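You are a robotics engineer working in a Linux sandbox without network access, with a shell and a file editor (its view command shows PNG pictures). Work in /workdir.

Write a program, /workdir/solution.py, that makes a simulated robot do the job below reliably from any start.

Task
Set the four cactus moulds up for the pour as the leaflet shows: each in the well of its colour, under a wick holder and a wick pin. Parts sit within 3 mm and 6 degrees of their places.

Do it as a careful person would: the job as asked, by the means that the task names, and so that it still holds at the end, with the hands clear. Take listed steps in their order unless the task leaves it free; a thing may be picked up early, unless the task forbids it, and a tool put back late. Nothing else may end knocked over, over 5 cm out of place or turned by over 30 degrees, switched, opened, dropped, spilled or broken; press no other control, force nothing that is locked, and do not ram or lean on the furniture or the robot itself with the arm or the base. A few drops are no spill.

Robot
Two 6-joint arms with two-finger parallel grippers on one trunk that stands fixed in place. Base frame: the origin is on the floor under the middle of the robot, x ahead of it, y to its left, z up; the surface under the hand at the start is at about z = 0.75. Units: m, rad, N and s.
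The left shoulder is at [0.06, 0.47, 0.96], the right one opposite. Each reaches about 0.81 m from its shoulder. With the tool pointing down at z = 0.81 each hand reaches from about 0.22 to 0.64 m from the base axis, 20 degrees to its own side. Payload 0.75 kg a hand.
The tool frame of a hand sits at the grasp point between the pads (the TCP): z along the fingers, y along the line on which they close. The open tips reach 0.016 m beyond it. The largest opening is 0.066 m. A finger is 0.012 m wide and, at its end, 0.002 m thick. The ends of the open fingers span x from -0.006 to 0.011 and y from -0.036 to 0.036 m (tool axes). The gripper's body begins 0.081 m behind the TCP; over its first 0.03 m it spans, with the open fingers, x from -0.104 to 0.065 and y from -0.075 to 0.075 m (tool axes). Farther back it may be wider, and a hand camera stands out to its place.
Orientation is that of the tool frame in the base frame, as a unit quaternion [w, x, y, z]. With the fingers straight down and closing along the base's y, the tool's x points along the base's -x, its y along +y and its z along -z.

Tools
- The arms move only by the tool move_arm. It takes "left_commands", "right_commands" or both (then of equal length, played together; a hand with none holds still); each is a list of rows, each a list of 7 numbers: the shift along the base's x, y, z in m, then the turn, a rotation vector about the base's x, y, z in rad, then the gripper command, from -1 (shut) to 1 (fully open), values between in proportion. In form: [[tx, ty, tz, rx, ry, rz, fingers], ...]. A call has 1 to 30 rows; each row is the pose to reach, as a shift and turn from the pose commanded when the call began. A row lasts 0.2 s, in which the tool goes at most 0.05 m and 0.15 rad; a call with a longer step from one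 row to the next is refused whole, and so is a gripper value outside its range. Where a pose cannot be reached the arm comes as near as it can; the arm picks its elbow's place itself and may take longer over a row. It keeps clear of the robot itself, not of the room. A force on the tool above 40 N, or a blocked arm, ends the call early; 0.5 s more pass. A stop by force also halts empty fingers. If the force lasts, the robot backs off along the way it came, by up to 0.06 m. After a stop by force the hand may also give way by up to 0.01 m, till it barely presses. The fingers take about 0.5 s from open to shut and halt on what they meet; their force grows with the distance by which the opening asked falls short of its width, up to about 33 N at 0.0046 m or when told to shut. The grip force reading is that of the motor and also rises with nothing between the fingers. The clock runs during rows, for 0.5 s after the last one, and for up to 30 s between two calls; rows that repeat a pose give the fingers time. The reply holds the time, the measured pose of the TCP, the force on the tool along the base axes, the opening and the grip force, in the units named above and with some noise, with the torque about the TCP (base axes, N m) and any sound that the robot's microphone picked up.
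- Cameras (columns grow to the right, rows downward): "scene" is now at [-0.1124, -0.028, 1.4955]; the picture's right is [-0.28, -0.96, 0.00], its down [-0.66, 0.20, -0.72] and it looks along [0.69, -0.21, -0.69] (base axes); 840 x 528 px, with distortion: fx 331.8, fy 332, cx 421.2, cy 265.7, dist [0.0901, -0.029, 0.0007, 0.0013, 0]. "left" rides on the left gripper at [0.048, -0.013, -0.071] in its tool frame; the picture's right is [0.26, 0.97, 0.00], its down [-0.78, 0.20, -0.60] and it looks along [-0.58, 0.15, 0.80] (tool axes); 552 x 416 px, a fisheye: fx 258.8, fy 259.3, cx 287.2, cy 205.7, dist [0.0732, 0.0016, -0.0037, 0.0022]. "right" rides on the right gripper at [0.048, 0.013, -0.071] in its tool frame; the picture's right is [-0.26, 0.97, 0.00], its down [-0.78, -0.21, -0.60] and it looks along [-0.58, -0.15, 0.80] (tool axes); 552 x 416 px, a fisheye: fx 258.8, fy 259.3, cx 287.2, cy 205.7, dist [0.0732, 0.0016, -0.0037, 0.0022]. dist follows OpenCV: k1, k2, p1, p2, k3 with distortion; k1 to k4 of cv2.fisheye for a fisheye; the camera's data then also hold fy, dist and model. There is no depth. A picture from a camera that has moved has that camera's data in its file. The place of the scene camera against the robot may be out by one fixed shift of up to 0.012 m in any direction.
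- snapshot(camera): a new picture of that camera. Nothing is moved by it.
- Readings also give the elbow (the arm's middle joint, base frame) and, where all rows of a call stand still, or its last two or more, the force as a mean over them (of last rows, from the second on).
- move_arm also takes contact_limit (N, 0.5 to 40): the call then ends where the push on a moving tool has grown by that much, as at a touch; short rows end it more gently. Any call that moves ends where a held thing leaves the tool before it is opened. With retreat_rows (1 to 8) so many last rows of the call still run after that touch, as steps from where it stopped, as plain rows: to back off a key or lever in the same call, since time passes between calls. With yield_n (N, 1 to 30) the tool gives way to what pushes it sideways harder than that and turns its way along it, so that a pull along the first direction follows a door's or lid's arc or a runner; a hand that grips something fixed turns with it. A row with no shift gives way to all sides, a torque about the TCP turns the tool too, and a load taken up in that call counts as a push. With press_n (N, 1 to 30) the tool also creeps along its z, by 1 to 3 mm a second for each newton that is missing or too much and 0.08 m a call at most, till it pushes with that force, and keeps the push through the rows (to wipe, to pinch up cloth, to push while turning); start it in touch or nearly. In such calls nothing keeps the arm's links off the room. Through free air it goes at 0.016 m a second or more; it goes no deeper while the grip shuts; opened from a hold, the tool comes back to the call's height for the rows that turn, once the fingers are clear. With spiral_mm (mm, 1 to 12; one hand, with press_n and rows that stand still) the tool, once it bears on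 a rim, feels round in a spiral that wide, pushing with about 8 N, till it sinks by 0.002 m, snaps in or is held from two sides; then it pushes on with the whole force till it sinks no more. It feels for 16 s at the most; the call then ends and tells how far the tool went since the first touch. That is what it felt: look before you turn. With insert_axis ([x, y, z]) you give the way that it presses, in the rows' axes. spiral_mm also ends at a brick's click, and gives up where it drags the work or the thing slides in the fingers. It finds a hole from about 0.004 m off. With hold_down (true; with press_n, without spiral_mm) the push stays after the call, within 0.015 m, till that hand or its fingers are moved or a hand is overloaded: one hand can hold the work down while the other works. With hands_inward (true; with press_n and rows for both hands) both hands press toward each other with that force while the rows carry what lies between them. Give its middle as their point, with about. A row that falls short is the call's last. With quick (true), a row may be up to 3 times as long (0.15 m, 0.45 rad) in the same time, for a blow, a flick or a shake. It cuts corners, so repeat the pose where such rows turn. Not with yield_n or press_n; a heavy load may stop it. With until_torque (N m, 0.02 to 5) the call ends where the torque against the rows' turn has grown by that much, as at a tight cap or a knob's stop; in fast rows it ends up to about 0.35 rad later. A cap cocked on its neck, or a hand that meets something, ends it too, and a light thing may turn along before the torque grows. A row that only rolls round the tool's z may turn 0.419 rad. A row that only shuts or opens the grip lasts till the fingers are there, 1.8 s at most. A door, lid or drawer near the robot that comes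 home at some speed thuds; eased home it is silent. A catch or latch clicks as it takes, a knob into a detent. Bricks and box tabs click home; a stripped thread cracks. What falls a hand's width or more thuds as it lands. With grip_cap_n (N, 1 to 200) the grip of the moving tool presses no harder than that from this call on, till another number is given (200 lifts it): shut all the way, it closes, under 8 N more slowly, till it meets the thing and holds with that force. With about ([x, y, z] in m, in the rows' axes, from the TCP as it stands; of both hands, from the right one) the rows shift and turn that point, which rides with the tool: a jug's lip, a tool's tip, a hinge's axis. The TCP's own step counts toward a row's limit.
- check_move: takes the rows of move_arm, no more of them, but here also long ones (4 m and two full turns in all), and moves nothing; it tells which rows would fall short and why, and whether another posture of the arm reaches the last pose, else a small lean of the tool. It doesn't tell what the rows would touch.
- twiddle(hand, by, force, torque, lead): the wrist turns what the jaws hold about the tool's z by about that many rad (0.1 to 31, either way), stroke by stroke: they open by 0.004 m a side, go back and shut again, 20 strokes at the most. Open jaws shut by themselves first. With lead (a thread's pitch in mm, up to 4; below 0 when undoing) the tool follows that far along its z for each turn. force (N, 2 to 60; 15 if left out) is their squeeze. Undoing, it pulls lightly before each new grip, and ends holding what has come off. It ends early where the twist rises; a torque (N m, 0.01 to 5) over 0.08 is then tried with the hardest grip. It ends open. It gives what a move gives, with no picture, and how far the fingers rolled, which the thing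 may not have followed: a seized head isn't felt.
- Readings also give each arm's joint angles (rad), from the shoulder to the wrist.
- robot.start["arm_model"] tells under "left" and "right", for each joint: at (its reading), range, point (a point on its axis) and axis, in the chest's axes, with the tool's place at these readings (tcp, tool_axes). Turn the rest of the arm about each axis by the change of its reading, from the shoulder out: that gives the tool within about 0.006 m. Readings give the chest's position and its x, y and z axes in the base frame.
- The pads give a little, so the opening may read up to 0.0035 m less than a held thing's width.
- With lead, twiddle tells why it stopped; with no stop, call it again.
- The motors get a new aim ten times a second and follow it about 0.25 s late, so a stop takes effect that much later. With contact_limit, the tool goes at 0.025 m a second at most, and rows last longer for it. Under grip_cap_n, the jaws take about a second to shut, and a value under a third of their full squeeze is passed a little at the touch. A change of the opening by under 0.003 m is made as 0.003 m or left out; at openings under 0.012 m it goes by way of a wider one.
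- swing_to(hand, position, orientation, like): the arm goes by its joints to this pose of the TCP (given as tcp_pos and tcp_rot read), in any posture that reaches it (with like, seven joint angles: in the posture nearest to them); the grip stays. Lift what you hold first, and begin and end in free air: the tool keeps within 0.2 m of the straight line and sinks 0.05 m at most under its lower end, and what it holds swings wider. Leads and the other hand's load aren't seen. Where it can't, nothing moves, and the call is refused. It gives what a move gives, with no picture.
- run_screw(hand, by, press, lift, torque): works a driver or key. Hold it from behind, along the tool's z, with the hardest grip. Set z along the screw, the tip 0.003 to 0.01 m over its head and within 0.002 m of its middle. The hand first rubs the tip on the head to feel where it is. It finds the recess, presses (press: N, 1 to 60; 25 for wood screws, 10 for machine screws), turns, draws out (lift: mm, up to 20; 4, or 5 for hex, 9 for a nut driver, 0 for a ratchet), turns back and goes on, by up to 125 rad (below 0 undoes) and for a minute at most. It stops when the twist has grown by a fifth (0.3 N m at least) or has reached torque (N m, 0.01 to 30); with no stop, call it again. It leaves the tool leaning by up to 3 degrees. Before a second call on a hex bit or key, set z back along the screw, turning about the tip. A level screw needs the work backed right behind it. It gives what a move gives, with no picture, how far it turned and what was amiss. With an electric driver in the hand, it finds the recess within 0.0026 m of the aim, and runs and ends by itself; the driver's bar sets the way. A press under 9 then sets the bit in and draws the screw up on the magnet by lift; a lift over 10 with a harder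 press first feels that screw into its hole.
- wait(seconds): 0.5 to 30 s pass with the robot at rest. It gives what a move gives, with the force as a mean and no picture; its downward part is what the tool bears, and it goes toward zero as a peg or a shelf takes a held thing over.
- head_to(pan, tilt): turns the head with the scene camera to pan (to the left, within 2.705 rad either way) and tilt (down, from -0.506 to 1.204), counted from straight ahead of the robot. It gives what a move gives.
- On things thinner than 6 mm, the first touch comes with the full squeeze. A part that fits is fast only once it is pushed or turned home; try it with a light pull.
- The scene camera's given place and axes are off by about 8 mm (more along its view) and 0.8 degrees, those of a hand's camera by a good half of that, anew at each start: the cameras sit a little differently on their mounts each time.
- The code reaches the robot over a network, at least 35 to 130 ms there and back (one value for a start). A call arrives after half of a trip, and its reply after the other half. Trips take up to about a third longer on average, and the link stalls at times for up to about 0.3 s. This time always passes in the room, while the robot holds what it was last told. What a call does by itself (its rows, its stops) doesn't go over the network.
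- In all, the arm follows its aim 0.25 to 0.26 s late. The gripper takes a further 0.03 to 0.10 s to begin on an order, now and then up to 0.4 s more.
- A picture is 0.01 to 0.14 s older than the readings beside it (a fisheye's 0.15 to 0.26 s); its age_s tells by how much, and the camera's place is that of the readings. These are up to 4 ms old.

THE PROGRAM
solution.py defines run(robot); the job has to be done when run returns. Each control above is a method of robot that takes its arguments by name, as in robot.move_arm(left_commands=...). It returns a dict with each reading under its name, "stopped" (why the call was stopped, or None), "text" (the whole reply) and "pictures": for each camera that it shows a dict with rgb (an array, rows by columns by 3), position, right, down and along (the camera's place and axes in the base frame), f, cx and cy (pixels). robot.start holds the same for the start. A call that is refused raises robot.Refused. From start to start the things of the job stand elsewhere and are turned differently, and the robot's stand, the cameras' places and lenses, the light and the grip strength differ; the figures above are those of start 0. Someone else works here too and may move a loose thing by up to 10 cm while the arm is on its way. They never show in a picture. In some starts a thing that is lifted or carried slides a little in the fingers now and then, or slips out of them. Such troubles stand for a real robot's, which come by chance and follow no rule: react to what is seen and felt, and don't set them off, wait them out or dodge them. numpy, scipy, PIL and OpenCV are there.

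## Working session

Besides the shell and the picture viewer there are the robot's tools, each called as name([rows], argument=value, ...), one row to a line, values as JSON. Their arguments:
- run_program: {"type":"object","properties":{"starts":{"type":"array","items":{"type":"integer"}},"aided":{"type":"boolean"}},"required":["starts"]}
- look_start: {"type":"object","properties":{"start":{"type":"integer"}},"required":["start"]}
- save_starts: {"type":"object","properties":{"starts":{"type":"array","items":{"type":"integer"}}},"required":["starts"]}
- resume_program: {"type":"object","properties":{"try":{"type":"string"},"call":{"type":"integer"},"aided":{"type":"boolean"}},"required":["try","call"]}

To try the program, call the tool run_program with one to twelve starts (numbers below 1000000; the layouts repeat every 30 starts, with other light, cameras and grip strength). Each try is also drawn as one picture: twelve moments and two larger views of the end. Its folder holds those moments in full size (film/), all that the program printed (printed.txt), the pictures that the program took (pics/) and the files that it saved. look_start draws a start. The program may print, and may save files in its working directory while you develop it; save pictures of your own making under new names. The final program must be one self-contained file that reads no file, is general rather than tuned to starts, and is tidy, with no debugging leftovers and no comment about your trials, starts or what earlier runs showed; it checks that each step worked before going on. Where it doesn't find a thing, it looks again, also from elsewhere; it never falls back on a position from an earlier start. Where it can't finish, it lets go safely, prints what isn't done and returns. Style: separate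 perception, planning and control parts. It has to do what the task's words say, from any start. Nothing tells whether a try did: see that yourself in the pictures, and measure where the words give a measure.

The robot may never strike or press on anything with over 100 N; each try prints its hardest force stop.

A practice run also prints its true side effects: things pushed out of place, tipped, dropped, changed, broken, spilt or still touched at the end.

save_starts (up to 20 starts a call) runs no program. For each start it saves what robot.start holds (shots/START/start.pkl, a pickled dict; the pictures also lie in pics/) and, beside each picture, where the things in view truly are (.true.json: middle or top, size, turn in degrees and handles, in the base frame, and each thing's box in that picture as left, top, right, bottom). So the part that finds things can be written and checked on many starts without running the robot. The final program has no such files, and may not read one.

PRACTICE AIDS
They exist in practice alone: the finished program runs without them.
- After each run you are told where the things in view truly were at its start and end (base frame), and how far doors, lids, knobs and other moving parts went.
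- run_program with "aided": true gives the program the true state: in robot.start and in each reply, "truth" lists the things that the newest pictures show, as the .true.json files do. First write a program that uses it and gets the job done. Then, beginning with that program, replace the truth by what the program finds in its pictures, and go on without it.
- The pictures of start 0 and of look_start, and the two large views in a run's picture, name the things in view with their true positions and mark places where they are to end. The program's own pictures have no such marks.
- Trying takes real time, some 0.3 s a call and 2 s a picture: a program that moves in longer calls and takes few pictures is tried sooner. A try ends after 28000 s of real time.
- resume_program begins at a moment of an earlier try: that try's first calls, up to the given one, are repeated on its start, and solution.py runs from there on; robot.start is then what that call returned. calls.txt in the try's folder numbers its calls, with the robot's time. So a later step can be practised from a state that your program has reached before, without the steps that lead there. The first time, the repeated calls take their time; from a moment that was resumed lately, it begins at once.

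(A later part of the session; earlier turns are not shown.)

```bash
cd /workdir; cat src/60_job.py
```

```text
# ============================================================================= the job

class Job:
    HEAD_POSES = ((-0.15, 0.95), (0.3, 0.85), (-0.6, 0.85))     # pan and tilt
    PREPARATIONS, INSPECTIONS, APPROACHES, SEARCHES = 3, 5, 10, 3
    LEGS_PER_SEAT, LEGS_UNTURNED = 24, 8

    def __init__(self, robot):
        self.robot, self.scene = robot, Scene()
        self.eyes = Eyes(robot, self.scene)
        self.arms = [Arm(robot, side) for side in ("left", "right")]
        self.busy = None            # the arm that is out over the board
        self.last = None            # the part that was handled last
        self.legs = Counter()       # how many legs have been spent on each seat; on None, how many inspections
        self.searches = Counter()   # how often each lost part has been searched for in vain
        self.ready = False          # whether the kit is found and the arms are calibrated
        self.trouble = None         # what went wrong in the last step

    @property
    def load(self):
        return self.busy and self.busy.load

    # ---- getting about

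    def park_pose(self, arm):
        return pose(DOWN, [0.3, np.copysign(0.52, arm.kinematics.shoulder[1]), 1.03])

    def use(self, arm):
        """Makes room for this arm."""
        if self.busy is not arm:
            self.park()
        self.busy = arm

    def park(self):
        """Draws the busy arm back; with a part in its hand it remains the busy one."""
        if self.busy:
            self.travel(self.busy, self.park_pose(self.busy))
            self.busy.swing(self.park_pose(self.busy))
            self.busy = self.busy if self.load else None

    def travel(self, arm, goal):
        for run in plan_route(self.scene, arm, goal):
            if len(run) > 1 or np.linalg.norm((run[0] - arm.tool)[:3, 3]) > 4 * MM:
                arm.follow(run)

    def go_to_see(self, point, distance, unlike=(), axis=None):
        """Brings the hand that suits best to where it sees this point; gives its arm, or None if neither can."""
        views = [(*plan_view(self.scene, arm, point, distance, unlike, axis), arm) for arm in self.arms]
        tool, cost, arm = min(views, key=lambda view: view[1] - (view[2] is self.busy))
        if not np.isfinite(cost):
            return None
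        self.use(arm)
        self.travel(arm, tool)
        arm.open(Fingers.WIDEST)
        return arm

    # ---- looking

    def look(self, arm, expected=None):
        """A look with a hand's camera, which has to show the kit, and the expected part, where they are believed to be."""
        sight = self.eyes.look(arm) or self.eyes.look(arm)
        if sight is None or self.scene.stand in sight.absent:
            raise Astray(f"the {arm.side} camera doesn't show the kit where it should be")
        missed = [body for body in self.scene.parts if body in sight.absent or body is expected and sight.shares.get(body, 0) < 0.5]
        for part in missed:
            self.scene.lose(part)
        if missed:
            raise Mishap("a part isn't where it was")
        return sight

    def wide_sights(self, part):
        """Looks in which a lost part may show: at its last place, from the head, then all over the board and round it."""
        points = list(flat_grid(self.scene.board.at, (0.07, 0.4), 0.133))
        if part.at is not None:
            last = transform(part.at, part.shape.middle)
            points = [last, None] + sorted(points, key=lambda point: np.linalg.norm(point - last))
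        for point in points:
            if point is None:
                self.park()
                sight = self.eyes.survey()
            else:
                arm = self.go_to_see(point, 0.22)
                sight = arm and self.eyes.look(arm)
            if sight:
                yield sight

    def examine(self, part, point):
        """Looks at a point from close by and from two sides; tells whether that has found a lost part.

        A mould that has shown neither its mouth nor its base plainly gets a third look, along its axis.
        """
        def and_one_more(sights, axis=None):
            arm = self.go_to_see(point, 0.16, [sight.camera[:3, 3] for sight in sights], axis)
            return sights + [self.look(arm)] if arm else sights

        sights = and_one_more(and_one_more([]))
        if len(sights) > 1 and self.scene.find(part, sights, point) and isinstance(part.shape, Mould):
            point, axis = transform(part.at, part.shape.middle), part.at[:3, 2]
            if all(abs(unit(sight.camera[:3, 3] - point) @ axis) < 0.4 for sight in sights):
                self.scene.lose(part)
                self.scene.find(part, and_one_more(sights, axis), point)
        return part not in self.scene.lost

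    def search(self, part):
        """Searches for a lost part till a close look has found it, or there is nowhere else to look."""
        tried = []
        for sight in self.wide_sights(part):
            for point in self.scene.hints(part, sight):
                if all(np.linalg.norm(point - other) > 25 * MM for other in tried):
                    tried.append(point)
                    if self.examine(part, point):
                        self.searches[part] = 0
                        return self.scene.accept(part)
        self.searches[part] += 1

    def inspect(self):
        """Looks at every well from close by, with empty hands; a part that isn't seated after all is a mishap."""
        self.set_down()
        for colour in COLOURS:
            arm = self.go_to_see(transform(self.scene.seat_pose(Seat(Holder, colour)), Z * 10 * MM), 0.15)
            if arm is not None:
                shares = self.look(arm).shares
                for seat, part in list(self.scene.seated.items()):
                    if seat.colour == colour and shares.get(part, 1) < 0.35:
                        self.scene.lose(part)
                        raise Mishap(f"the {colour} well isn't as it was left")

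    # ---- getting ready

    def prepare(self):
        for arm in self.arms:
            arm.swing(self.park_pose(arm))
        self.busy = None
        for pan, tilt in self.HEAD_POSES:
            self.robot.head_to(pan=pan, tilt=tilt)
            sight = self.eyes.survey()
            if sight:
                break
        else:
            raise Mishap("the stand isn't to be seen")
        for part in list(self.scene.lost):
            if self.scene.find(part, [sight]) and (not upright(part.at) or self.scene.accept(part)):
                self.scene.lose(part)       # such a pose has to be borne out from close by
        for arm in self.arms[::-1]:
            self.calibrate(arm)

    def calibrate(self, arm):
        """Learns afresh where the arm truly is, from a wide view of the kit."""
        self.use(arm)
        side, mount = np.sign(arm.kinematics.shoulder[1]), arm.calibration.mount
        for x, y in ((-0.06, 0.16), (-0.1, 0.1), (-0.03, 0.22), (-0.12, 0.2), (-0.04, 0.06)):
            arm.calibration = Calibration(arm.kinematics, mount)
            tool, cost = plan_view(self.scene, arm, transform(self.scene.stand.at, [x, side * y, 0.02]), 0.22)
            if np.isfinite(cost):
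                self.travel(arm, tool)
                view = self.eyes.picture(arm.side)
                sight = (self.ready or self.eyes.find_mount(arm, view)) and self.eyes.look(arm, view)
                if sight and min(sight.shares.get(self.scene.stand, 0), sight.shares.get(self.scene.board, 1) + 0.1) > 0.65:
                    return
        raise Mishap(f"the {arm.side} camera can't be matched to the kit")

    # ---- picking up

    def pick(self, part, leg):
        arm, grasp, shape, handling = leg.arm, leg.grasp, part.shape, HANDLING[type(part.shape)]
        self.use(arm)
        self.travel(arm, shifted(part.at @ grasp, Z * 45 * MM))
        arm.open(leg.opening)
        self.look(arm, part)
        if self.scene.accept(part):
            return
        for attempt in range(4):
            arm.move(shifted(part.at @ grasp, Z * 17 * MM))
            self.look(arm, part)
            arm.move(part.at @ grasp, gently=True)
            self.look(arm)
            error = (arm.tool - part.at @ grasp)[:3, 3] / (1 + 0.25 * attempt)
            if np.linalg.norm(error[:2]) < 2 * MM and abs(error[2]) < 1.4 * MM:
                break
        else:
            raise Mishap("the hand doesn't come to the part")
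        arm.shut(handling.grip)
        if not max(leg.width - 7 * MM, arm.EMPTY) < arm.width < leg.width + 3 * MM:
            arm.open(leg.opening)
            self.scene.lose(part)
            raise Mishap("the grasp missed")
        at = inverse(arm.tool) @ part.at
        at[1, 3] -= transform(at @ grasp, Fingers.TIP)[1]       # the fingers have centred it
        arm.load, part.at = Load(part, at, arm.width, leg.keeps_turn), None
        if not isinstance(shape, Pin) and self.look(arm).shares[arm.load] > 0.55:
            self.eyes.gauge_load(arm, arm.load.origin)
        axis = arm.load.origin[:3, 2]
        out = axis if isinstance(shape, Pin) and 5 * DEG < angle_between(axis, Z) < 50 * DEG else Z
        arm.move(within_reach(arm, shifted(arm.tool, out * (handling.entry + 12 * MM))), gently=True, free=False)
        self.look(arm)

    def fetch(self, seat):
        """Picks up a part for this seat; gives the pose at which to put it down for another grasp, if it needs one."""
        scene = self.scene
        for part in list(scene.lost):
            needed = part in scene.suited(seat) and set(scene.suited(seat)) <= set(scene.lost)
            if self.searches[part] < (self.SEARCHES if needed else 1):
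                self.search(part)
        if seat in scene.seated:
            return None
        goal = scene.seat_pose(seat)
        parts = [part for part in scene.suited(seat) if part not in scene.lost]
        for part in sorted(parts, key=lambda part: (part is not self.last, np.linalg.norm((part.at - goal)[:3, 3]))):
            leg = plan_leg(scene, self.arms, part, goal, self.legs[seat] <= self.LEGS_UNTURNED)
            if leg is not None:
                self.last = part
                self.pick(part, leg)
                return leg.stop
        for part in parts:
            scene.lose(part)
        raise Mishap("no part for it can be found and grasped")

    # ---- putting down

    def place(self, arm, where, entry):
        """Lowers the held part to the pose where(), which it enters at that height, and lets it go.

        It goes down by stages.  Where it isn't lined up, or catches, it rises for a new approach.
        """
        load, shape = arm.load, arm.load.shape
        before, inside = HANDLING[type(shape)].play
        stages = [(entry + 3 * MM, before), (entry - 6 * MM, inside)] if entry else []

        def lower(height, play=np.inf):
            """Tells whether the part has come down to this height, lined up within play."""
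            arm.move(shifted(where() @ option, Z * height) @ inverse(load.at), gently=True, free=height > entry + 2.5 * MM)
            if height < entry:
                self.scene.jostle()
            if self.look(arm).shares[load] < 0.3:
                raise Mishap("the held part doesn't show where it should")
            sideways, upward, tilt = misfit(shape, arm.tool @ load.at, where())
            return sideways < play and upward < height + 2.7 * MM and tilt < 3 * DEG

        for attempt in range(self.APPROACHES):
            plan = plan_placing(self.scene, arm, [where()], entry)
            if plan is None:
                raise Mishap("the part has come to sit too badly in the fingers")
            _, option, gap = plan
            above = shifted(where() @ option, Z * (entry + 22 * MM)) @ inverse(load.at)
            if attempt == 0 or np.linalg.norm(change_between(arm.tool, above)[:3]) > 15 * DEG:
                self.travel(arm, above)
            self.look(arm)
            lower(entry + 9 * MM + gap * (not entry))
            if all(lower(height, play * (1 + 0.1 * attempt)) for height, play in stages):
                gap = (plan_placing(self.scene, arm, [where()], entry) or plan)[2]
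                if lower(gap):
                    return self.release(arm, where() @ option)
            upward = misfit(shape, arm.tool @ load.at, where())[1]
            arm.move(within_reach(arm, shifted(arm.tool, Z * (entry + 16 * MM - upward))), gently=True, free=False)
        raise Mishap("the part doesn't go in")

    def release(self, arm, goal):
        """Lets the held part go over the goal pose, draws back and sees where it has come to rest."""
        part, arm.load = arm.load.part, None
        part.at, part.doubt = goal, level_doubt(goal, [1.5, 1.5, 3], [1.5, 1.5, 1.5])
        arm.open(part.shape.WIDTH + RELEASE_ROOM)
        arm.move(within_reach(arm, shifted(arm.tool, Z * 30 * MM)), gently=True)
        sight = self.look(arm, part)
        if not self.scene.accept(part):
            self.scene.settle(part, sight)

    def set_down(self, stop=None):
        """Puts the held part down: at the stop, or else back where it was, or else on any free place."""
        arm, load, scene = self.busy, self.load, self.scene
        if load is None:
            return
        free = free_places(scene, load.shape, room(scene), rests(load.shape)[:2])
        free = sorted(free, key=lambda at: np.linalg.norm((at - arm.tool)[:2, 3]))
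        back = [load.origin] if load.tries < 3 and angle_between(load.origin[:3, 2], Z) < 3 * DEG else []
        for places in ([] if stop is None else [stop], back, free[:len(free) // 4], free):
            sunk = len(places) == 1 and room(scene).depth(places[0][None], np.vstack(load.shape.pieces), 0)[0] > 5 * MM
            entry = HANDLING[type(load.shape)].entry * sunk
            plan = plan_placing(scene, arm, places, entry)
            if plan is not None:
                return self.place(arm, lambda: plan[0], entry)
        raise Mishap("there is nowhere to put the part down")

    def let_go(self):
        """The last resort: lowers the held part to just over whatever lies under it, and opens the hand."""
        arm = self.busy
        if arm.load:
            lift = lift_needed(room(self.scene), arm.tool[None], arm.width, 2 * MM, arm.load)[0]
            arm.move(shifted(arm.tool, Z * min(lift, 0)), gently=True, free=False)
            self.give_up_load(arm)
            arm.open(Fingers.WIDEST)

    def give_up_load(self, arm):
        """Counts the part that was in this hand as lost, last seen on whatever lies under the hand."""
        part, at, arm.load = arm.load.part, arm.tool @ arm.load.at, None
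        part.at = shifted(at, Z * room(self.scene).depth(at[None], part.shape.points, 0)[0])
        self.scene.lose(part)

    # ---- the whole of it

    def advance(self, seat):
        """Brings a part one leg nearer to this seat."""
        stop = None if self.load else self.fetch(seat)
        arm, entry = self.busy, HANDLING[seat.kind].entry
        if self.load:
            arm.load.tries += 1
            if (stop is None and arm.load.tries < 3 and arm.load.part in self.scene.suited(seat)
                    and plan_placing(self.scene, arm, [self.scene.seat_pose(seat)], entry)):
                self.place(arm, lambda: self.scene.seat_pose(seat), entry)
            elif arm.load.tries < 6:
                self.set_down(stop)
            else:
                self.let_go()

    def recover(self):
        """After a mishap: draws the hand up and finds out how things stand."""
        scene, arm, sight = self.scene, self.busy, None
        scene.jostle()
        if arm:
            if arm.dropped:
                self.give_up_load(arm)
            arm.move(plan_rise(scene, arm, 0 if arm.load else 30 * MM), gently=True, free=False)
            arm.swing(arm.aim)
            if not arm.load:
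                arm.open(Fingers.WIDEST)
            sight = None if isinstance(self.trouble, Astray) else self.eyes.look(arm)
        if sight is None or scene.stand in sight.absent:
            self.park()
            self.eyes.survey()
            if arm:
                self.calibrate(arm)

    def attempt(self, step, *arguments):
        """Takes a step, after clearing up if the last one went wrong; tells whether it went well."""
        try:
            if self.trouble and self.ready:
                self.recover()
            self.trouble = None
            step(*arguments)
        except Exception as trouble:
            print(f"{step.__name__}: {trouble}")
            self.trouble = trouble
        return self.trouble is None

    def next_seat(self):
        return next((seat for seat in SEATS if seat not in self.scene.seated and self.legs[seat] < self.LEGS_PER_SEAT
                     and all(other in self.scene.seated for other in below(seat))), None)

    def work(self):
        """Fills the seats in their order, as far as it can, and inspects them; tells whether the inspection went well."""
        self.ready = any(self.attempt(self.prepare) for _ in range(self.PREPARATIONS))
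        while self.ready and self.legs[None] < self.INSPECTIONS:
            seat = self.next_seat()
            self.legs[seat] += 1
            if seat is not None:
                self.attempt(self.advance, seat)
            elif self.attempt(self.inspect) and self.next_seat() is None:
                return True
        return False

    def finish(self, inspected):
        """Leaves the hands empty and clear, and tells what isn't done."""
        for step in (self.set_down, self.set_down, self.let_go):
            if self.load:
                self.attempt(step)
        if not any(self.attempt(self.park) for _ in range(2)):
            print("not done: the hands are not drawn back")
        for seat in SEATS:
            if seat not in self.scene.seated:
                print(f"not done: the {seat.kind.__name__.lower()} at the {seat.colour} well")
        if not inspected:
            print("not done: the last check of the wells")


def run(robot):
    job = Job(robot)
    job.finish(job.work())
```

```bash
cd /workdir; cat src/45_planning.py
```

```text
DOWN = np.diag([-1.0, 1.0, -1.0])
HAND = np.vstack([filled(box_corners((-19.5 * MM, 0), 84.5 * MM, 75 * MM, -81 * MM, -81 * MM), (15, 13, 1)),
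                  filled(box_corners((-19.5 * MM, 0), 84.5 * MM, 75 * MM, -171 * MM, -81 * MM), (2, 13, 7)),
                  filled(box_corners((48 * MM, 0), 12 * MM, 25 * MM, -85 * MM, -68 * MM), (2, 5, 2))])
TRUNK = [box_corners((0, 0), 0.19, 0.62, TABLE, 0.835)] + [box_corners((0.06, y), 0.11, 0.11, TABLE, 1.0) for y in (-0.47, 0.47)]
CLUTTER = [box_corners((0.42, 0), 0.275, 0.9, 0, 0.1), box_corners((0.55, 0), 0.2, 0.9, 0, 0.5)]    # behind the board

# spots: where on the part it is pinched, in mm; last_spots: where else, if it is hemmed in; sinks: how far the fingertips
# may pass that spot; grip: force in newtons; entry: height over its seat at which it first meets it; gap: height over its
# seat at which it is let go; play: how well it has to be lined up, before it enters and just after; detour: cost of
# putting it down for another grasp; turning: cost of putting it down turned about its axis
Handling = namedtuple("Handling", "spots last_spots sinks grip entry gap play detour turning")
HANDLING = {
    Mould: Handling(spots=[(0, 0, 30)], last_spots=[(0, 0, 20), (0, 0, 9)], sinks=(9 * MM,), grip=12,
                    entry=14.4 * MM, gap=0.7 * MM, play=(1.2 * MM, 1.2 * MM), detour=1.5, turning=6),
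    Holder: Handling(spots=[(0, 0, 2.5), (-12, 0, 2.5)], last_spots=[(x, 0, 2.5) for x in (-25, 25, -45, 45)],
                     sinks=(5.3 * MM, 2.2 * MM), grip=20, entry=11 * MM, gap=2 * MM, play=(0.9 * MM, 3 * MM), detour=3, turning=6),
    Pin: Handling(spots=[(0, 0, 52)], last_spots=[(0, 0, z) for z in (27, 17, 7)], sinks=(5.5 * MM,), grip=15,
                  entry=44 * MM, gap=2 * MM, play=(1.2 * MM, 3 * MM), detour=3, turning=1.5),
}
APPROACH_ROOM, RELEASE_ROOM = 15 * MM, 7 * MM       # how much wider than the part the fingers open
TIGHT_ROOM = 6 * MM                                 # the same, for a part that is hemmed in
CARRY_HEIGHT = TABLE + 0.1                          # of a part's foot, at the most


def room(scene, but=None):
    """The relief of all that a hand has to keep clear of."""
    return Relief(pieces_of(scene.placed(but, ghosts=True)) + TRUNK + [transform(scene.board.at, piece) for piece in CLUTTER])


def lift_needed(relief, tools, width, margin=0.0, load=None, aside=2 * MM):
    """How far each tool pose has to rise for the hand, and what it holds, to be clear by margin, and sideways by aside more."""
    aside += margin
    depths = [relief.depth(tools, Fingers(width).skin(), aside), relief.depth(tools, HAND, aside + 6 * MM) + 5 * MM]
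    if load:
        depths.append(relief.depth(tools, np.vstack(pieces_of([load])), aside))
    return np.max(depths, 0) + margin


def strain(arm, tools, relief, width, rise, ahead=False):
    """How awkward each tool pose is for this arm; infinite where it is not clear, or out of reach even when risen.

    A pose that is planned ahead keeps a reserve, so that it is still possible when its time comes.
    """
    joints, stretch = arm.calibration.postures(tools)
    risen = arm.calibration.postures(pose(None, Z * rise) @ tools)[1]
    limits = arm.calibration.kinematics.limits
    spare = [*(joints - limits[:, 0] - 0.1).T, *(limits[:, 1] - 0.1 - joints).T,
             2.75 - joints[:, 2], 1.75 - np.abs(joints[:, 3]), joints[:, 4] - 0.3]
    in_reach = np.maximum(stretch, risen) < 0.987 - 0.005 * ahead
    possible = (np.min(spare, 0) > 0.05 * ahead) & in_reach & (tools[:, 2, 2] < -0.45)
    if possible.any():
        possible[possible] = lift_needed(relief, tools[possible], width, aside=(4 if ahead else 2) * MM) < 0.5 * MM
    lean = np.arctan2(-tools[:, 2, 0], -tools[:, 2, 2])
    cost = ((lean - 8 * DEG) / (25 * DEG)) ** 2 + (joints[:, 3] / 1.2) ** 2 + (joints[:, 5] / 4) ** 2
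    cost += (np.maximum(stretch - 0.88, 0) / 0.08) ** 2 + (np.maximum(0.7 - joints[:, 4], 0) / 0.4) ** 2
    return np.where(possible, cost, np.inf)


def upright(at):
    return at[2, 2] > np.cos(25 * DEG)


def turns(shape, at, across=Y):
    """Turns about its own axis that a part at this pose may as well be thought to have.

    Those of a lying part bring this direction in it, which runs across the hand, to the level.
    """
    if abs(at[2, 2]) > 0.7 or isinstance(shape, Holder):
        return np.array([spin(2 * np.pi * k / shape.SYMMETRY) for k in range(shape.SYMMETRY)])
    level = heading(at[2]) + np.pi / 2 - heading(across)
    return np.array([spin(level), spin(level + np.pi)])


def holds(shape, fallen, tight):
    """Tool poses in the part's frame, the width between the fingers and a cost for each.

    The tool leans about the line on which it closes.  In a tight place it may also take a part off its usual spot,
    a lying part with one finger higher than the other, and a lying mould between its mouth and its base.
    """
    handling, flat, found = HANDLING[type(shape)], isinstance(shape, Holder), []
    leans = np.arange(-180, 180, 7.5) if fallen else np.array([0, 8, 16, 22, 27, 31, 35, 40])
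    spots = handling.spots + (handling.last_spots if tight and (flat or fallen) else [])
    rolls = (0, -22 * DEG, 22 * DEG) if tight and fallen and not flat else (0,)
    for lean, spot, roll, sink in product(leans * DEG, spots, rolls, handling.sinks):
        R, depth, width, possible = turn(Z * roll) @ turn(-Y * lean) @ DOWN, sink, shape.WIDTH, True
        if flat:
            depth = (sink - Fingers.TIP_HALF_WIDTH * abs(np.sin(lean))) / np.cos(lean)
            possible = depth > -1 * MM and abs(lean) < 41 * DEG
        elif isinstance(shape, Pin):
            on_shaft = spot[2] * MM < Pin.SHAFT
            width = 6 * MM if on_shaft else width
            depth = sink - 2.5 * MM * abs(np.sin(2 * lean)) - (width + TIGHT_ROOM) / 2 * abs(np.sin(roll))
            possible = depth > 1 * MM and (abs(np.cos(lean)) < 0.55 or not on_shaft)
        if possible:
            found.append((pose(R, np.array(spot) * MM - R @ (Fingers.TIP - Z * depth)), width,
                          0.7 * (handling.sinks.index(sink) + spots.index(spot) + 2 * bool(roll))))
    if isinstance(shape, Mould) and tight and fallen:
        for lean, side in product(leans * DEG, (1, -1)):
            R = turn(Z * lean) @ np.array([side * Y, side * Z, X]).T
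            found.append((pose(R, shape.middle - R @ (Fingers.TIP + Z * 8 * MM)), shape.HEIGHT, 2))
    return [np.array(column) for column in zip(*found)]


def free_places(scene, shape, relief, ways):
    """Poses on the board, well clear of other things, at which a part can be put down for a while."""
    spots = flat_grid(scene.board.at, np.array(Board.HALF) - 50 * MM, 32 * MM)
    poses = [rest for way in ways for rest in way[::max(1, len(way) // 8)]]
    places = np.array([shifted(rest, spot) for rest in poses for spot in spots]).reshape(-1, 4, 4)
    points = np.vstack(shape.pieces)
    clear = relief.depth(places, points, 22 * MM) < 1 * MM
    inside = np.abs(transform(inverse(scene.board.at), points @ places[:, :3, :3].transpose(0, 2, 1) + places[:, None, :3, 3]))
    return places[clear & np.all(inside[..., :2] < np.array(Board.HALF) - 15 * MM, (1, 2))]


# grasp: the tool's pose in the part's frame; width: of the part there; opening: of the fingers as they come to it;
# stop: where to put the part down for another grasp, or None; keeps_turn: whether it is to arrive unturned about its axis
Leg = namedtuple("Leg", "arm grasp width opening stop keeps_turn")


def plan_leg(scene, arms, part, goal, keeps_turn, tight=False):
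    """The first leg of the easiest way to bring a part to the goal pose, or None."""
    shape, relief, fallen = part.shape, room(scene, part), not upright(part.at)
    handling, (grasps, widths, grasp_costs) = HANDLING[type(shape)], holds(shape, fallen, tight)
    spare, keeps_turn = TIGHT_ROOM if tight else APPROACH_ROOM, keeps_turn and not (fallen or isinstance(shape, Pin))
    if keeps_turn:      # its turns count as so many holds, and a hold lasts for the whole leg
        grasps = (turns(shape, goal)[:, None] @ grasps).reshape(-1, 4, 4)
        widths, grasp_costs = np.resize(widths, len(grasps)), np.resize(grasp_costs, len(grasps))

    def rated(at, spare, ahead=not tight):
        """The strain of each arm, turn and hold for a part at this pose, with the fingers so much wider than it."""
        options = turns(shape, at)[:1 if keeps_turn else None]
        costs = np.empty((len(arms), len(options), len(grasps)))
        for (k, arm), width in product(enumerate(arms), set(widths)):
            tools = (at @ options[:, None] @ grasps[widths == width]).reshape(-1, 4, 4)
            cost = strain(arm, tools, relief, width + spare, CARRY_HEIGHT - at[2, 3], ahead)
            costs[k][:, widths == width] = cost.reshape(len(options), -1)
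        return costs + grasp_costs

    first = rated(part.at, spare, ahead=False)
    stops, setting = [None], [rated(shifted(goal, Z * handling.gap), RELEASE_ROOM)]
    taking, detours = [np.full_like(setting[0], np.inf)], [0]
    if np.isfinite(first.min()) and (first.min(1) + setting[0].min(1)).min() > 3 + handling.detour:
        for stop in free_places(scene, shape, relief, [way for way in rests(shape)[:2] if fallen or upright(way[0])]):
            stops.append(stop)
            taking.append(rated(stop, APPROACH_ROOM))
            setting.append(rated(shifted(stop, Z * 4 * MM), APPROACH_ROOM) if isinstance(shape, Holder) else taking[-1])
            detours.append(handling.detour + sum(np.linalg.norm(stop[:3, 3] - end[:3, 3]) for end in (part.at, goal)))
    take, put = (np.array([costs.min(1) for costs in table]) for table in (taking, setting))
    between = np.array([(costs + put).min((1, 2)) for costs in take]) + detours
    onward = np.r_[0, between[1:, 0]]
    onward = np.minimum(onward, (between + onward).min(1))
    total = (first.min(1) + put).min((1, 2)) + detours + onward
    if not np.isfinite(total.min()):
        return None if tight else plan_leg(scene, arms, part, goal, keeps_turn=False, tight=not keeps_turn)
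    last = setting[total.argmin()]
    turned = last.min(1, keepdims=True) + handling.turning
    costs = first + (np.minimum(last, turned) if last.shape == first.shape else turned)
    arm, option, hold = np.unravel_index(costs.argmin(), costs.shape)
    grasp = turns(shape, part.at)[option] @ grasps[hold]
    return Leg(arms[arm], grasp, widths[hold], widths[hold] + spare, stops[total.argmin()], keeps_turn)


def plan_placing(scene, arm, places, entry):
    """The place, the turn of the held part there and the gap to let it go at that suit the hold the arm has; or None."""
    shape, relief, handling = arm.load.shape, room(scene), HANDLING[type(arm.load.shape)]
    highest = min(entry - 3.5 * MM, 10 * MM) if entry else 14 * MM
    across = arm.load.at[0 if abs(arm.load.at[1, 2]) > 0.7 else 1]
    count = 1 if entry and arm.load.keeps_turn else None
    options = [(at, option, gap) for at in places for option in turns(shape, at, across)[:count]
               for gap in np.arange(handling.gap, highest, 1.5 * MM)]
    if not options:
        return None
    tools = np.array([shifted(at @ option, Z * (gap + 0.5 * MM)) for at, option, gap in options]) @ inverse(arm.load.at)
    costs = strain(arm, tools, relief, shape.WIDTH + RELEASE_ROOM, CARRY_HEIGHT - places[0][2, 3])
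    costs += [handling.turning * (option[0, 0] < 0.999) + gap / MM for _, option, gap in options]
    return options[costs.argmin()] if np.isfinite(costs).any() else None


def plan_view(scene, arm, point, distance, unlike=(), axis=None):
    """A tool pose from which the hand's camera sees this point well, and its strain.

    The view is to differ from those from the places unlike, and to run along the axis, if one is given.
    """
    mount = arm.calibration.mount[:3, 3]
    aim = mount + distance * unit(np.array([-0.25, 0, 1]))
    rotations = [turn(Z * angle * DEG) @ turn(-Y * lean * DEG) @ DOWN for angle in range(-90, 91, 15) for lean in range(-24, 50, 8)]
    tools = np.array([pose(R, point - R @ aim) for R in rotations])
    costs = strain(arm, pose(None, -Z * 0.04) @ tools, room(scene), Fingers.WIDEST, 0.09, ahead=True)
    eyes = tools[:, :3, :3] @ mount + tools[:, :3, 3]
    if not hidden(point[None], point + Z, scene.placed())[0]:
        costs += 5 * hidden(eyes, point, scene.placed())
    for other in unlike:
        costs += (np.maximum(32 * DEG - np.arccos(np.clip(unit(eyes - point) @ unit(other - point), -1, 1)), 0) / (6 * DEG)) ** 2
    if axis is not None:
        along = unit(eyes - point) @ axis
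        costs += (np.maximum(0.7 - np.abs(along), 0) / 0.1) ** 2 - 2 * along
    return tools[costs.argmin()], costs.min()


def within_reach(arm, tool):
    """This tool pose, drawn level towards the shoulder as far as the arm needs."""
    kinematics = arm.calibration.kinematics
    inward = unit((kinematics.shoulder - transform(tool, kinematics.wrist)) * [1, 1, 0])
    tools = np.array([shifted(tool, inward * way) for way in np.arange(0, 0.1, 2 * MM)])
    return tools[np.argmax(arm.calibration.postures(tools)[1] < 0.985)]


def clearance(scene, arm, joints):
    """The margin to keep on the way to this posture; wider while the arm is little known or something is lost."""
    return 14 * MM + 1.5 * np.sqrt(np.linalg.eigvalsh(arm.calibration.tool_doubt(joints)[3:, 3:])[-1]) + 30 * MM * bool(scene.lost)


def plan_rise(scene, arm, least):
    """The pose straight above the tool at which it is clear of everything, and at least so much higher."""
    lift = lift_needed(room(scene), arm.tool[None], arm.width, clearance(scene, arm, arm.joints), arm.load)[0]
    return within_reach(arm, shifted(arm.tool, Z * max(lift, least)))


def plan_route(scene, arm, goal):
    """Three runs of tool poses to the goal: straight up, across over everything, and straight down."""
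    calibration, start = arm.calibration, arm.tool
    end = calibration.postures(goal[None])[0][0]
    shares = np.linspace(0, 1, 41)
    tools = np.array([pose(calibration.tool(arm.joints + share * (end - arm.joints))[:3, :3],
                           start[:3, 3] + share * (goal - start)[:3, 3]) for share in shares])
    lift = lift_needed(room(scene), tools, arm.width, clearance(scene, arm, end), arm.load)
    height = np.max(tools[:, 2, 3] + lift, where=lift > 0, initial=0)
    tools[:, 2, 3] = np.linspace(max(start[2, 3], height), max(goal[2, 3], height), len(tools))
    tools = [within_reach(arm, tool) for tool in tools]
    return tools[:1], tools, [within_reach(arm, goal)]
```

```bash
cd /workdir; export OMP_NUM_THREADS=1; sed -n 1,60p dev/an.py; ls runs/037_start772; grep -n "grasp missed" runs/037_start772/printed.txt; wc runs/037_start772/printed.txt
```

```text
import os
exec(open('/workdir/dev/lib.py').read())
NAMES=['board','stand','Mpu','Mye','Mbl','Mpi','H0','H1','H2','H3','P0','P1','P2','P3']
def rundir(a): return sorted(glob.glob(f'/workdir/runs/{a}*'))[0]
def load(a):
    d=rundir(a); L=pickle.load(open(d+'/log.pkl','rb')); return d,L
def shapes():
    s=Scene(); return [b.shape for b in [s.board,s.stand]+s.parts]
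SH=shapes()
def calls(L): return {e['n']:e for e in L if e['ev']=='call'}
def viewof(d,C,n):
    while C[n]['name']!='snapshot': n-=1
    c=C[n]; F=sorted((f for f in glob.glob(d+'/pics/*.png') if '/000_' not in f),key=lambda f:int(f.split('/')[-1].split('_')[0])); ns=[k for k in sorted(C) if C[k]['name']=='snapshot']; f=F[ns.index(n)-len(ns)]
    return View(dict(c['reply']['pic'],rgb=cv2.imread(f)[...,::-1]))
def heldshape(e):
    s=SH[e['held']]
    return s.squeezed(e['load0'][0][1,:3],e["width"]+.0021) if isinstance(s,Mould) else s
def drawlook(d,C,e,scale=1.5):
    v=viewof(d,C,e['n']); cam=e['camera'] if e.get('camera') is not None else e['prior'][0]
    B=[Body(s,b[0]) for k,(s,b) in enumerate(zip(SH,e['bodies'])) if b[0] is not None and k not in e.get('lost',())]; tool=cam@inverse(e['mount'])
    if e['load']: B.append(Body(heldshape(e),tool@(e['bias'] if e.get('bias') is not None else np.eye(4))@e['load'][0]))
    return overlay(v,cam,B,[Body(Fingers(e['width']),tool)],scale)
def f1(v): return '['+' '.join('%.1f'%x for x in np.ravel(v))+']'
def truthof(C,e,T):
    tr=C[e['n']]['reply'].get('truth')
    if not tr: return None
    S=[t for t in tr if t['name']=='mould stand'] or [t for c in C.values() for t in c['reply'].get('truth',[]) if t['name']=='mould stand']; S=np.array([*S[0]['centre'][:2],.759])
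    sh=SH[e['held']]; m=transform(inverse(e['bodies'][1][0])@T,[0,0,sh.HEIGHT/2]); key={Mould:'cactus mould',Holder:'holder',Pin:'pin'}[type(sh)]
    c=[(np.linalg.norm(np.array(t['centre'])-S-m),k) for k,t in enumerate(tr) if t['name'].endswith(key)]
    if not c: return None
    t=tr[min(c)[1]]; return (m-(np.array(t['centre'])-S))*1e3,t['tilt']
def show(a,n0=0,n1=1e9):
    d,L=load(a); C=calls(L); goal=None
    for e in L:
        n=e.get('n0',e.get('n',0))
        if e['ev']=='look' and e.get('bodies'): ST=e['bodies'][1][0]
        if e['ev']=='place': goal=inverse(ST)@e['goal']
        if not n0<=n<=n1: continue
        ev=e['ev']
        if ev=='follow':
            if 'tool' not in e: print(n,'follow',e.get('error')); continue
            r=C[e['n']]['reply']; h=e['side']
            print(e['n'],' mv',h[0],'g' if e['gently'] else ' ','F' if e['free'] else ' ',f1((e['target']-e['start'])[:3,3]*1e3),'err',f1((e['tool']-e['target'])[:3,3]*1e3),'%.1f°'%(np.linalg.norm(change_between(e['tool'],e['target'])[:3])/DEG),'w %.1f'%(r[h+'_gripper_width']*1e3),'F',f1(r[h+'_force']))
        elif ev=='look':
            if e.get('camera') is None: print(e['n'],'LOOK FAILED'); continue
            t0=e['prior'][0]@inverse(e['mount']); s=' '.join('%s:%d'%(k if k=='load' else NAMES[k],100*v) for k,v in e['shares'].items() if k in(0,1,'load') or v<0.6)
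            x=''
            if e['load']:
                T=e['tool']@e['load'][0]; x='dload '+f1(change_between(e['load0'][0],e['load'][0])*SC)
                st=e['bodies'][1][0]; Tl=inverse(st)@T; x='dload '+f1(change_between(inverse(e['load0'][0]),inverse(e['load'][0]))*SC)
                if goal is not None: x+=' togoal '+f1((Tl-goal)[:3,3]*1e3)+' tilt %.1f'%(angle_between(T[:3,2],Z)/DEG)
                tr=truthof(C,e,T)
                if tr: x+=' E'+f1(tr[0])+' t%d'%tr[1]
            print(e['n'],'look',f1((e['tool']-t0)[:3,3]*1e3),'%.1f°'%(np.linalg.norm(change_between(e['tool'],t0)[:3])/DEG),s,x)
        elif ev=='call':
            if e['name'] not in('move_arm','snapshot') or e['reply'].get('stopped'): print(n,e['name'],e['reply'].get('stopped'))
            elif 'grip_cap_n' in e['kw']: h='left' if 'left_commands' in e['kw'] else 'right'; print(n,'shut w %.1f f %.1f'%(e['reply'][h+'_gripper_width']*1e3,e['reply'][h+'_gripper_force']))
        elif ev=='mishap': print(n,'MISHAP',e['text'])
        elif ev=='advance': print('=====',e['seat']); goal=None
        elif ev=='pick': print('--- pick',NAMES[e['part']],e['side'],f1(e['at'][:3,3]*1e3),'lean %d'%(np.arccos(-(e['at']@e['grasp'])[2,2])/DEG))
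calls.txt
film
film.png
log.pkl
pics
printed.txt
solution.py
5:736 advance: grasp missed
6:759 advance: grasp missed
  7  38 208 runs/037_start772/printed.txt
```

```bash
cd /workdir; export OMP_NUM_THREADS=1; python3 dev/an.py show 037_start772 715 800; python3 dev/an.py pics 037_start772 2 1.3 732 734 757 778 2>&1 | tail -3
```

```text
716 look [-0.0 0.1 -0.2] 0.1° board:97 stand:93 load:80 dload [-0.0 0.1 0.0 -0.0 -0.0 -0.1] togoal [0.6 1.8 27.1] tilt 0.3 E[0.5 -0.3 -0.4] t0
717  mv r g F [-0.6 -1.7 -7.1] err [1.5 1.1 1.9] 0.3° w 13.5 F [0.6 0.2 0.1]
718 look [0.0 -0.1 0.3] 0.0° board:97 stand:90 load:75 dload [0.1 -0.0 -0.0 0.0 0.0 0.0] togoal [1.5 1.1 22.2] tilt 0.1 E[0.5 0.0 -0.3] t1
719  mv r g F [-1.5 -1.1 -8.2] err [0.3 0.2 -0.4] 0.2° w 13.5 F [0.5 1.0 0.7]
720 look [0.2 -0.2 -0.1] 0.1° board:97 stand:90 load:75 dload [0.0 -0.0 0.0 -0.0 0.0 0.0] togoal [0.5 0.1 13.5] tilt 0.1 E[0.5 0.1 -0.0] t1
721  mv r g   [-0.5 -0.1 -8.5] err [0.3 -0.5 0.7] 0.3° w 13.5 F [0.9 1.1 2.4]
722 look [-0.3 -0.1 -0.1] 0.1° board:100 stand:90 load:89 dload [0.0 0.1 0.0 -0.0 -0.0 0.0] togoal [0.0 -0.5 5.7] tilt 0.3 E[0.9 0.5 -0.8] t1
723  mv r g   [0.1 0.5 -2.2] err [-0.3 -0.7 -0.1] 0.3° w 13.5 F [-1.9 -2.5 -0.4]
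724 look [0.4 0.1 0.0] 0.0° board:100 stand:90 load:89 dload [0.1 0.2 0.0 -0.0 0.0 0.0] togoal [0.2 -0.5 3.4] tilt 0.2 E[1.1 0.4 -0.1] t1
726  mv r g F [0.0 0.0 30.0] err [0.8 0.6 -0.7] 0.3° w 20.5 F [0.5 0.6 -1.8]
727 look [-0.5 0.3 -0.2] 0.1° board:95 stand:91 
727 accept H1 True [0.1 -120.6 48.6] tilt 0.9
===== ('Pin', 'pink')
--- pick P2 right [316.7 -182.7 762.0] lean 34
728  mv r   F [-131.6 -45.6 17.4] err [-1.4 -0.2 3.3] 0.5° w 20.5 F [1.5 2.8 -1.5]
730 look [-1.3 2.2 -0.4] 0.3° board:98 
731  mv r   F [2.9 -2.0 -31.3] err [-0.8 -0.7 0.1] 0.2° w 28.5 F [-0.4 -0.1 1.5]
732 look [-0.1 0.2 -0.2] 0.1° board:91 P0:56 
733  mv r g F [1.0 0.3 -16.9] err [0.5 -1.0 -0.3] 0.3° w 28.5 F [0.1 0.0 2.0]
734 look [-0.2 0.3 -0.2] 0.0° board:81 
735 shut w 23.9 f 13.3
736 MISHAP the grasp missed
736 # recover 
737  mv r g   [0.0 0.0 60.3] err [0.5 -0.9 0.4] 0.3° w 28.9 F [0.5 0.1 -1.4]
738 swing_to None
740 look [-0.5 0.4 0.2] 0.1° board:99 
===== ('Pin', 'pink')
740 # search 
742  mv r   F [-13.2 -34.6 65.8] err [0.4 1.7 -2.2] 0.6° w 65.9 F [2.0 2.8 0.1]
744 look [-0.7 1.9 0.4] 0.4° board:94 stand:76 
744 # examine 
745  mv r   F [141.0 48.5 -53.4] err [-0.3 -2.5 1.0] 0.4° w 65.9 F [-2.8 -1.3 -0.1]
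747 look [-0.2 0.3 -0.2] 0.2° board:97 stand:81 
748  mv r   F [-13.3 16.4 -0.8] err [1.0 1.1 -1.3] 0.5° w 65.9 F [-2.3 -2.5 -0.3]
750 look [0.0 0.5 0.2] 0.4° board:95 stand:82 
750 find P2 True [316.6 -183.1 762.0][0.0 0.0 10.0]
--- pick P2 right [316.6 -183.1 762.0] lean 35
751  mv r   F [-115.8 -32.8 -24.5] err [-0.4 -0.8 -0.1] 0.6° w 65.9 F [0.4 0.0 1.2]
753 look [-0.8 1.5 -0.3] 0.3° board:99 
754  mv r   F [1.9 -0.1 -27.4] err [-0.8 1.0 -0.5] 0.3° w 30.2 F [0.6 0.2 1.1]
755 look [0.4 0.6 0.4] 0.1° board:92 P0:56 
756  mv r g F [0.4 -1.8 -16.9] err [1.1 0.4 0.9] 0.2° w 30.2 F [0.6 0.2 1.0]
757 look [-0.4 0.0 -0.5] 0.1° board:82 P0:57 
758 shut w 23.9 f 13.4
759 MISHAP the grasp missed
759 # recover 
760  mv r g   [0.0 0.0 60.4] err [0.9 -0.1 0.4] 0.2° w 28.9 F [0.1 0.5 -1.2]
761 swing_to None
763 look [-0.6 0.4 -0.2] 0.2° board:98 
===== ('Pin', 'pink')
763 # search 
765  mv r   F [-12.9 -35.0 65.6] err [0.1 1.5 -1.8] 0.4° w 65.9 F [2.8 3.1 -0.1]
767 look [-0.4 1.3 0.1] 0.3° board:94 stand:76 
767 # examine 
768  mv r   F [137.1 49.3 -53.4] err [-0.4 0.8 0.0] 0.2° w 65.9 F [-3.1 -1.9 -0.2]
770 look [-0.2 0.3 -0.2] 0.3° board:97 stand:83 
772  mv r   F [-12.7 16.8 0.1] err [-0.2 0.2 1.5] 0.7° w 65.9 F [-2.0 -1.4 -0.1]
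774 look [0.4 0.1 0.0] 0.3° board:93 stand:83 
774 find P2 True [316.8 -183.1 762.0][0.0 0.0 10.0]
--- pick P2 right [316.8 -183.1 762.0] lean 35
775  mv r   F [-111.3 -35.0 -27.1] err [-2.0 -1.7 -0.1] 0.4° w 65.9 F [1.1 1.0 -0.2]
777 look [-0.6 1.1 -0.0] 0.3° board:95 
778  mv r   F [4.1 1.0 -28.0] err [0.4 0.9 0.9] 0.3° w 30.5 F [-0.4 -0.8 1.3]
779 look [0.1 0.4 -0.1] 0.1° board:93 P0:50 
780  mv r g F [-0.3 -1.6 -17.8] err [0.6 0.2 0.8] 0.3° w 30.5 F [0.4 0.0 1.1]
781 look [-0.0 -0.1 -0.1] 0.1° board:83 P0:57 P1:55 
782 shut w 12.9 f 14.6
783  mv r g   [0.0 0.0 56.0] err [-0.1 -1.6 0.6] 0.4° w 12.9 F [0.1 0.8 -2.2]
784 look [-0.1 0.5 0.1] 0.1° board:95 load:97 dload [-0.0 -0.9 0.0 0.6 0.3 -0.1] E[0.0 -1.6 0.2] t0
--- place [-0.4 119.7 10.4]
785  mv r   F [0.0 0.0 13.7] err [-0.3 -1.4 0.2] 0.1° w 12.9 F [0.2 0.3 -1.9]
787  mv r   F [129.6 282.9 2.9] err [3.1 1.9 1.4] 0.8° w 12.9 F [-3.6 -4.8 -0.1]
788 look [0.3 -0.7 0.6] 0.1° board:92 stand:97 load:93 dload [0.1 -0.1 -0.1 0.1 0.0 -0.1] togoal [4.1 1.3 67.9] tilt 0.3 E[0.6 0.8 1.3] t1
789  mv r g F [-3.8 -1.1 -14.9] err [0.4 -1.0 -5.5] 0.5° w 12.9 F [2.7 2.2 0.4]
790 look [-0.0 -0.2 -0.5] 0.1° board:81 stand:83 load:81 dload [-0.0 -0.1 0.0 0.0 0.0 -0.0] togoal [0.3 -1.8 47.0] tilt 0.5 E[0.9 1.1 0.4] t0
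791  mv r g F [-0.4 1.2 -0.1] err [0.6 -0.3 0.4] 0.1° w 12.9 F [2.8 3.5 0.4]
792 look [0.1 0.0 -0.1] 0.0° board:88 stand:85 load:86 dload [-0.0 -0.1 -0.0 0.1 0.0 -0.0] togoal [0.8 -0.6 47.3] tilt 0.3 E[1.4 1.2 0.8] t1
793  mv r g   [-0.7 0.3 -9.3] err [0.5 0.1 2.8] 0.4° w 12.9 F [0.2 0.8 1.6]
794 look [0.1 0.0 0.1] 0.1° board:86 stand:76 load:82 dload [-0.0 0.0 0.0 0.0 0.0 -0.0] togoal [1.3 0.3 41.0] tilt 0.4 E[0.7 0.9 0.4] t1
795  mv r g   [0.0 0.0 19.0] err [0.5 1.1 4.8] 0.4° w 12.9 F [5.2 7.3 -0.3]
796 look [-0.4 -0.2 -0.0] 0.0° board:100 stand:94 load:89 dload [0.0 0.1 -0.0 0.0 -0.0 -0.0] togoal [1.7 1.4 64.8] tilt 0.9 E[1.0 0.8 0.2] t2
797  mv r g F [-1.0 -0.9 -11.7] err [-0.8 0.0 1.5] 0.3° w 12.9 F [-2.1 -2.1 0.4]
798 look [-0.0 0.2 0.3] 0.1° board:90 stand:92 load:82 dload [-0.0 -0.1 0.0 0.0 -0.0 0.0] togoal [-0.4 0.1 54.8] tilt 0.3 E[1.0 0.8 0.3] t1
799  mv r g F [0.7 -0.2 -7.8] err [-0.6 0.9 0.6] 0.5° w 12.9 F [-0.5 -1.7 0.7]
800 look [-0.1 0.0 -0.0] 0.0° board:70 stand:82 load:86 dload [0.0 -0.2 -0.0 0.0 0.0 -0.0] togoal [-0.6 0.4 47.6] tilt 0.4 E[1.0 0.3 1.0] t1
801  mv r g   [0.7 -0.9 -9.6] err [-0.1 -0.4 0.2] 0.3° w 12.9 F [0.6 1.7 0.7]
```

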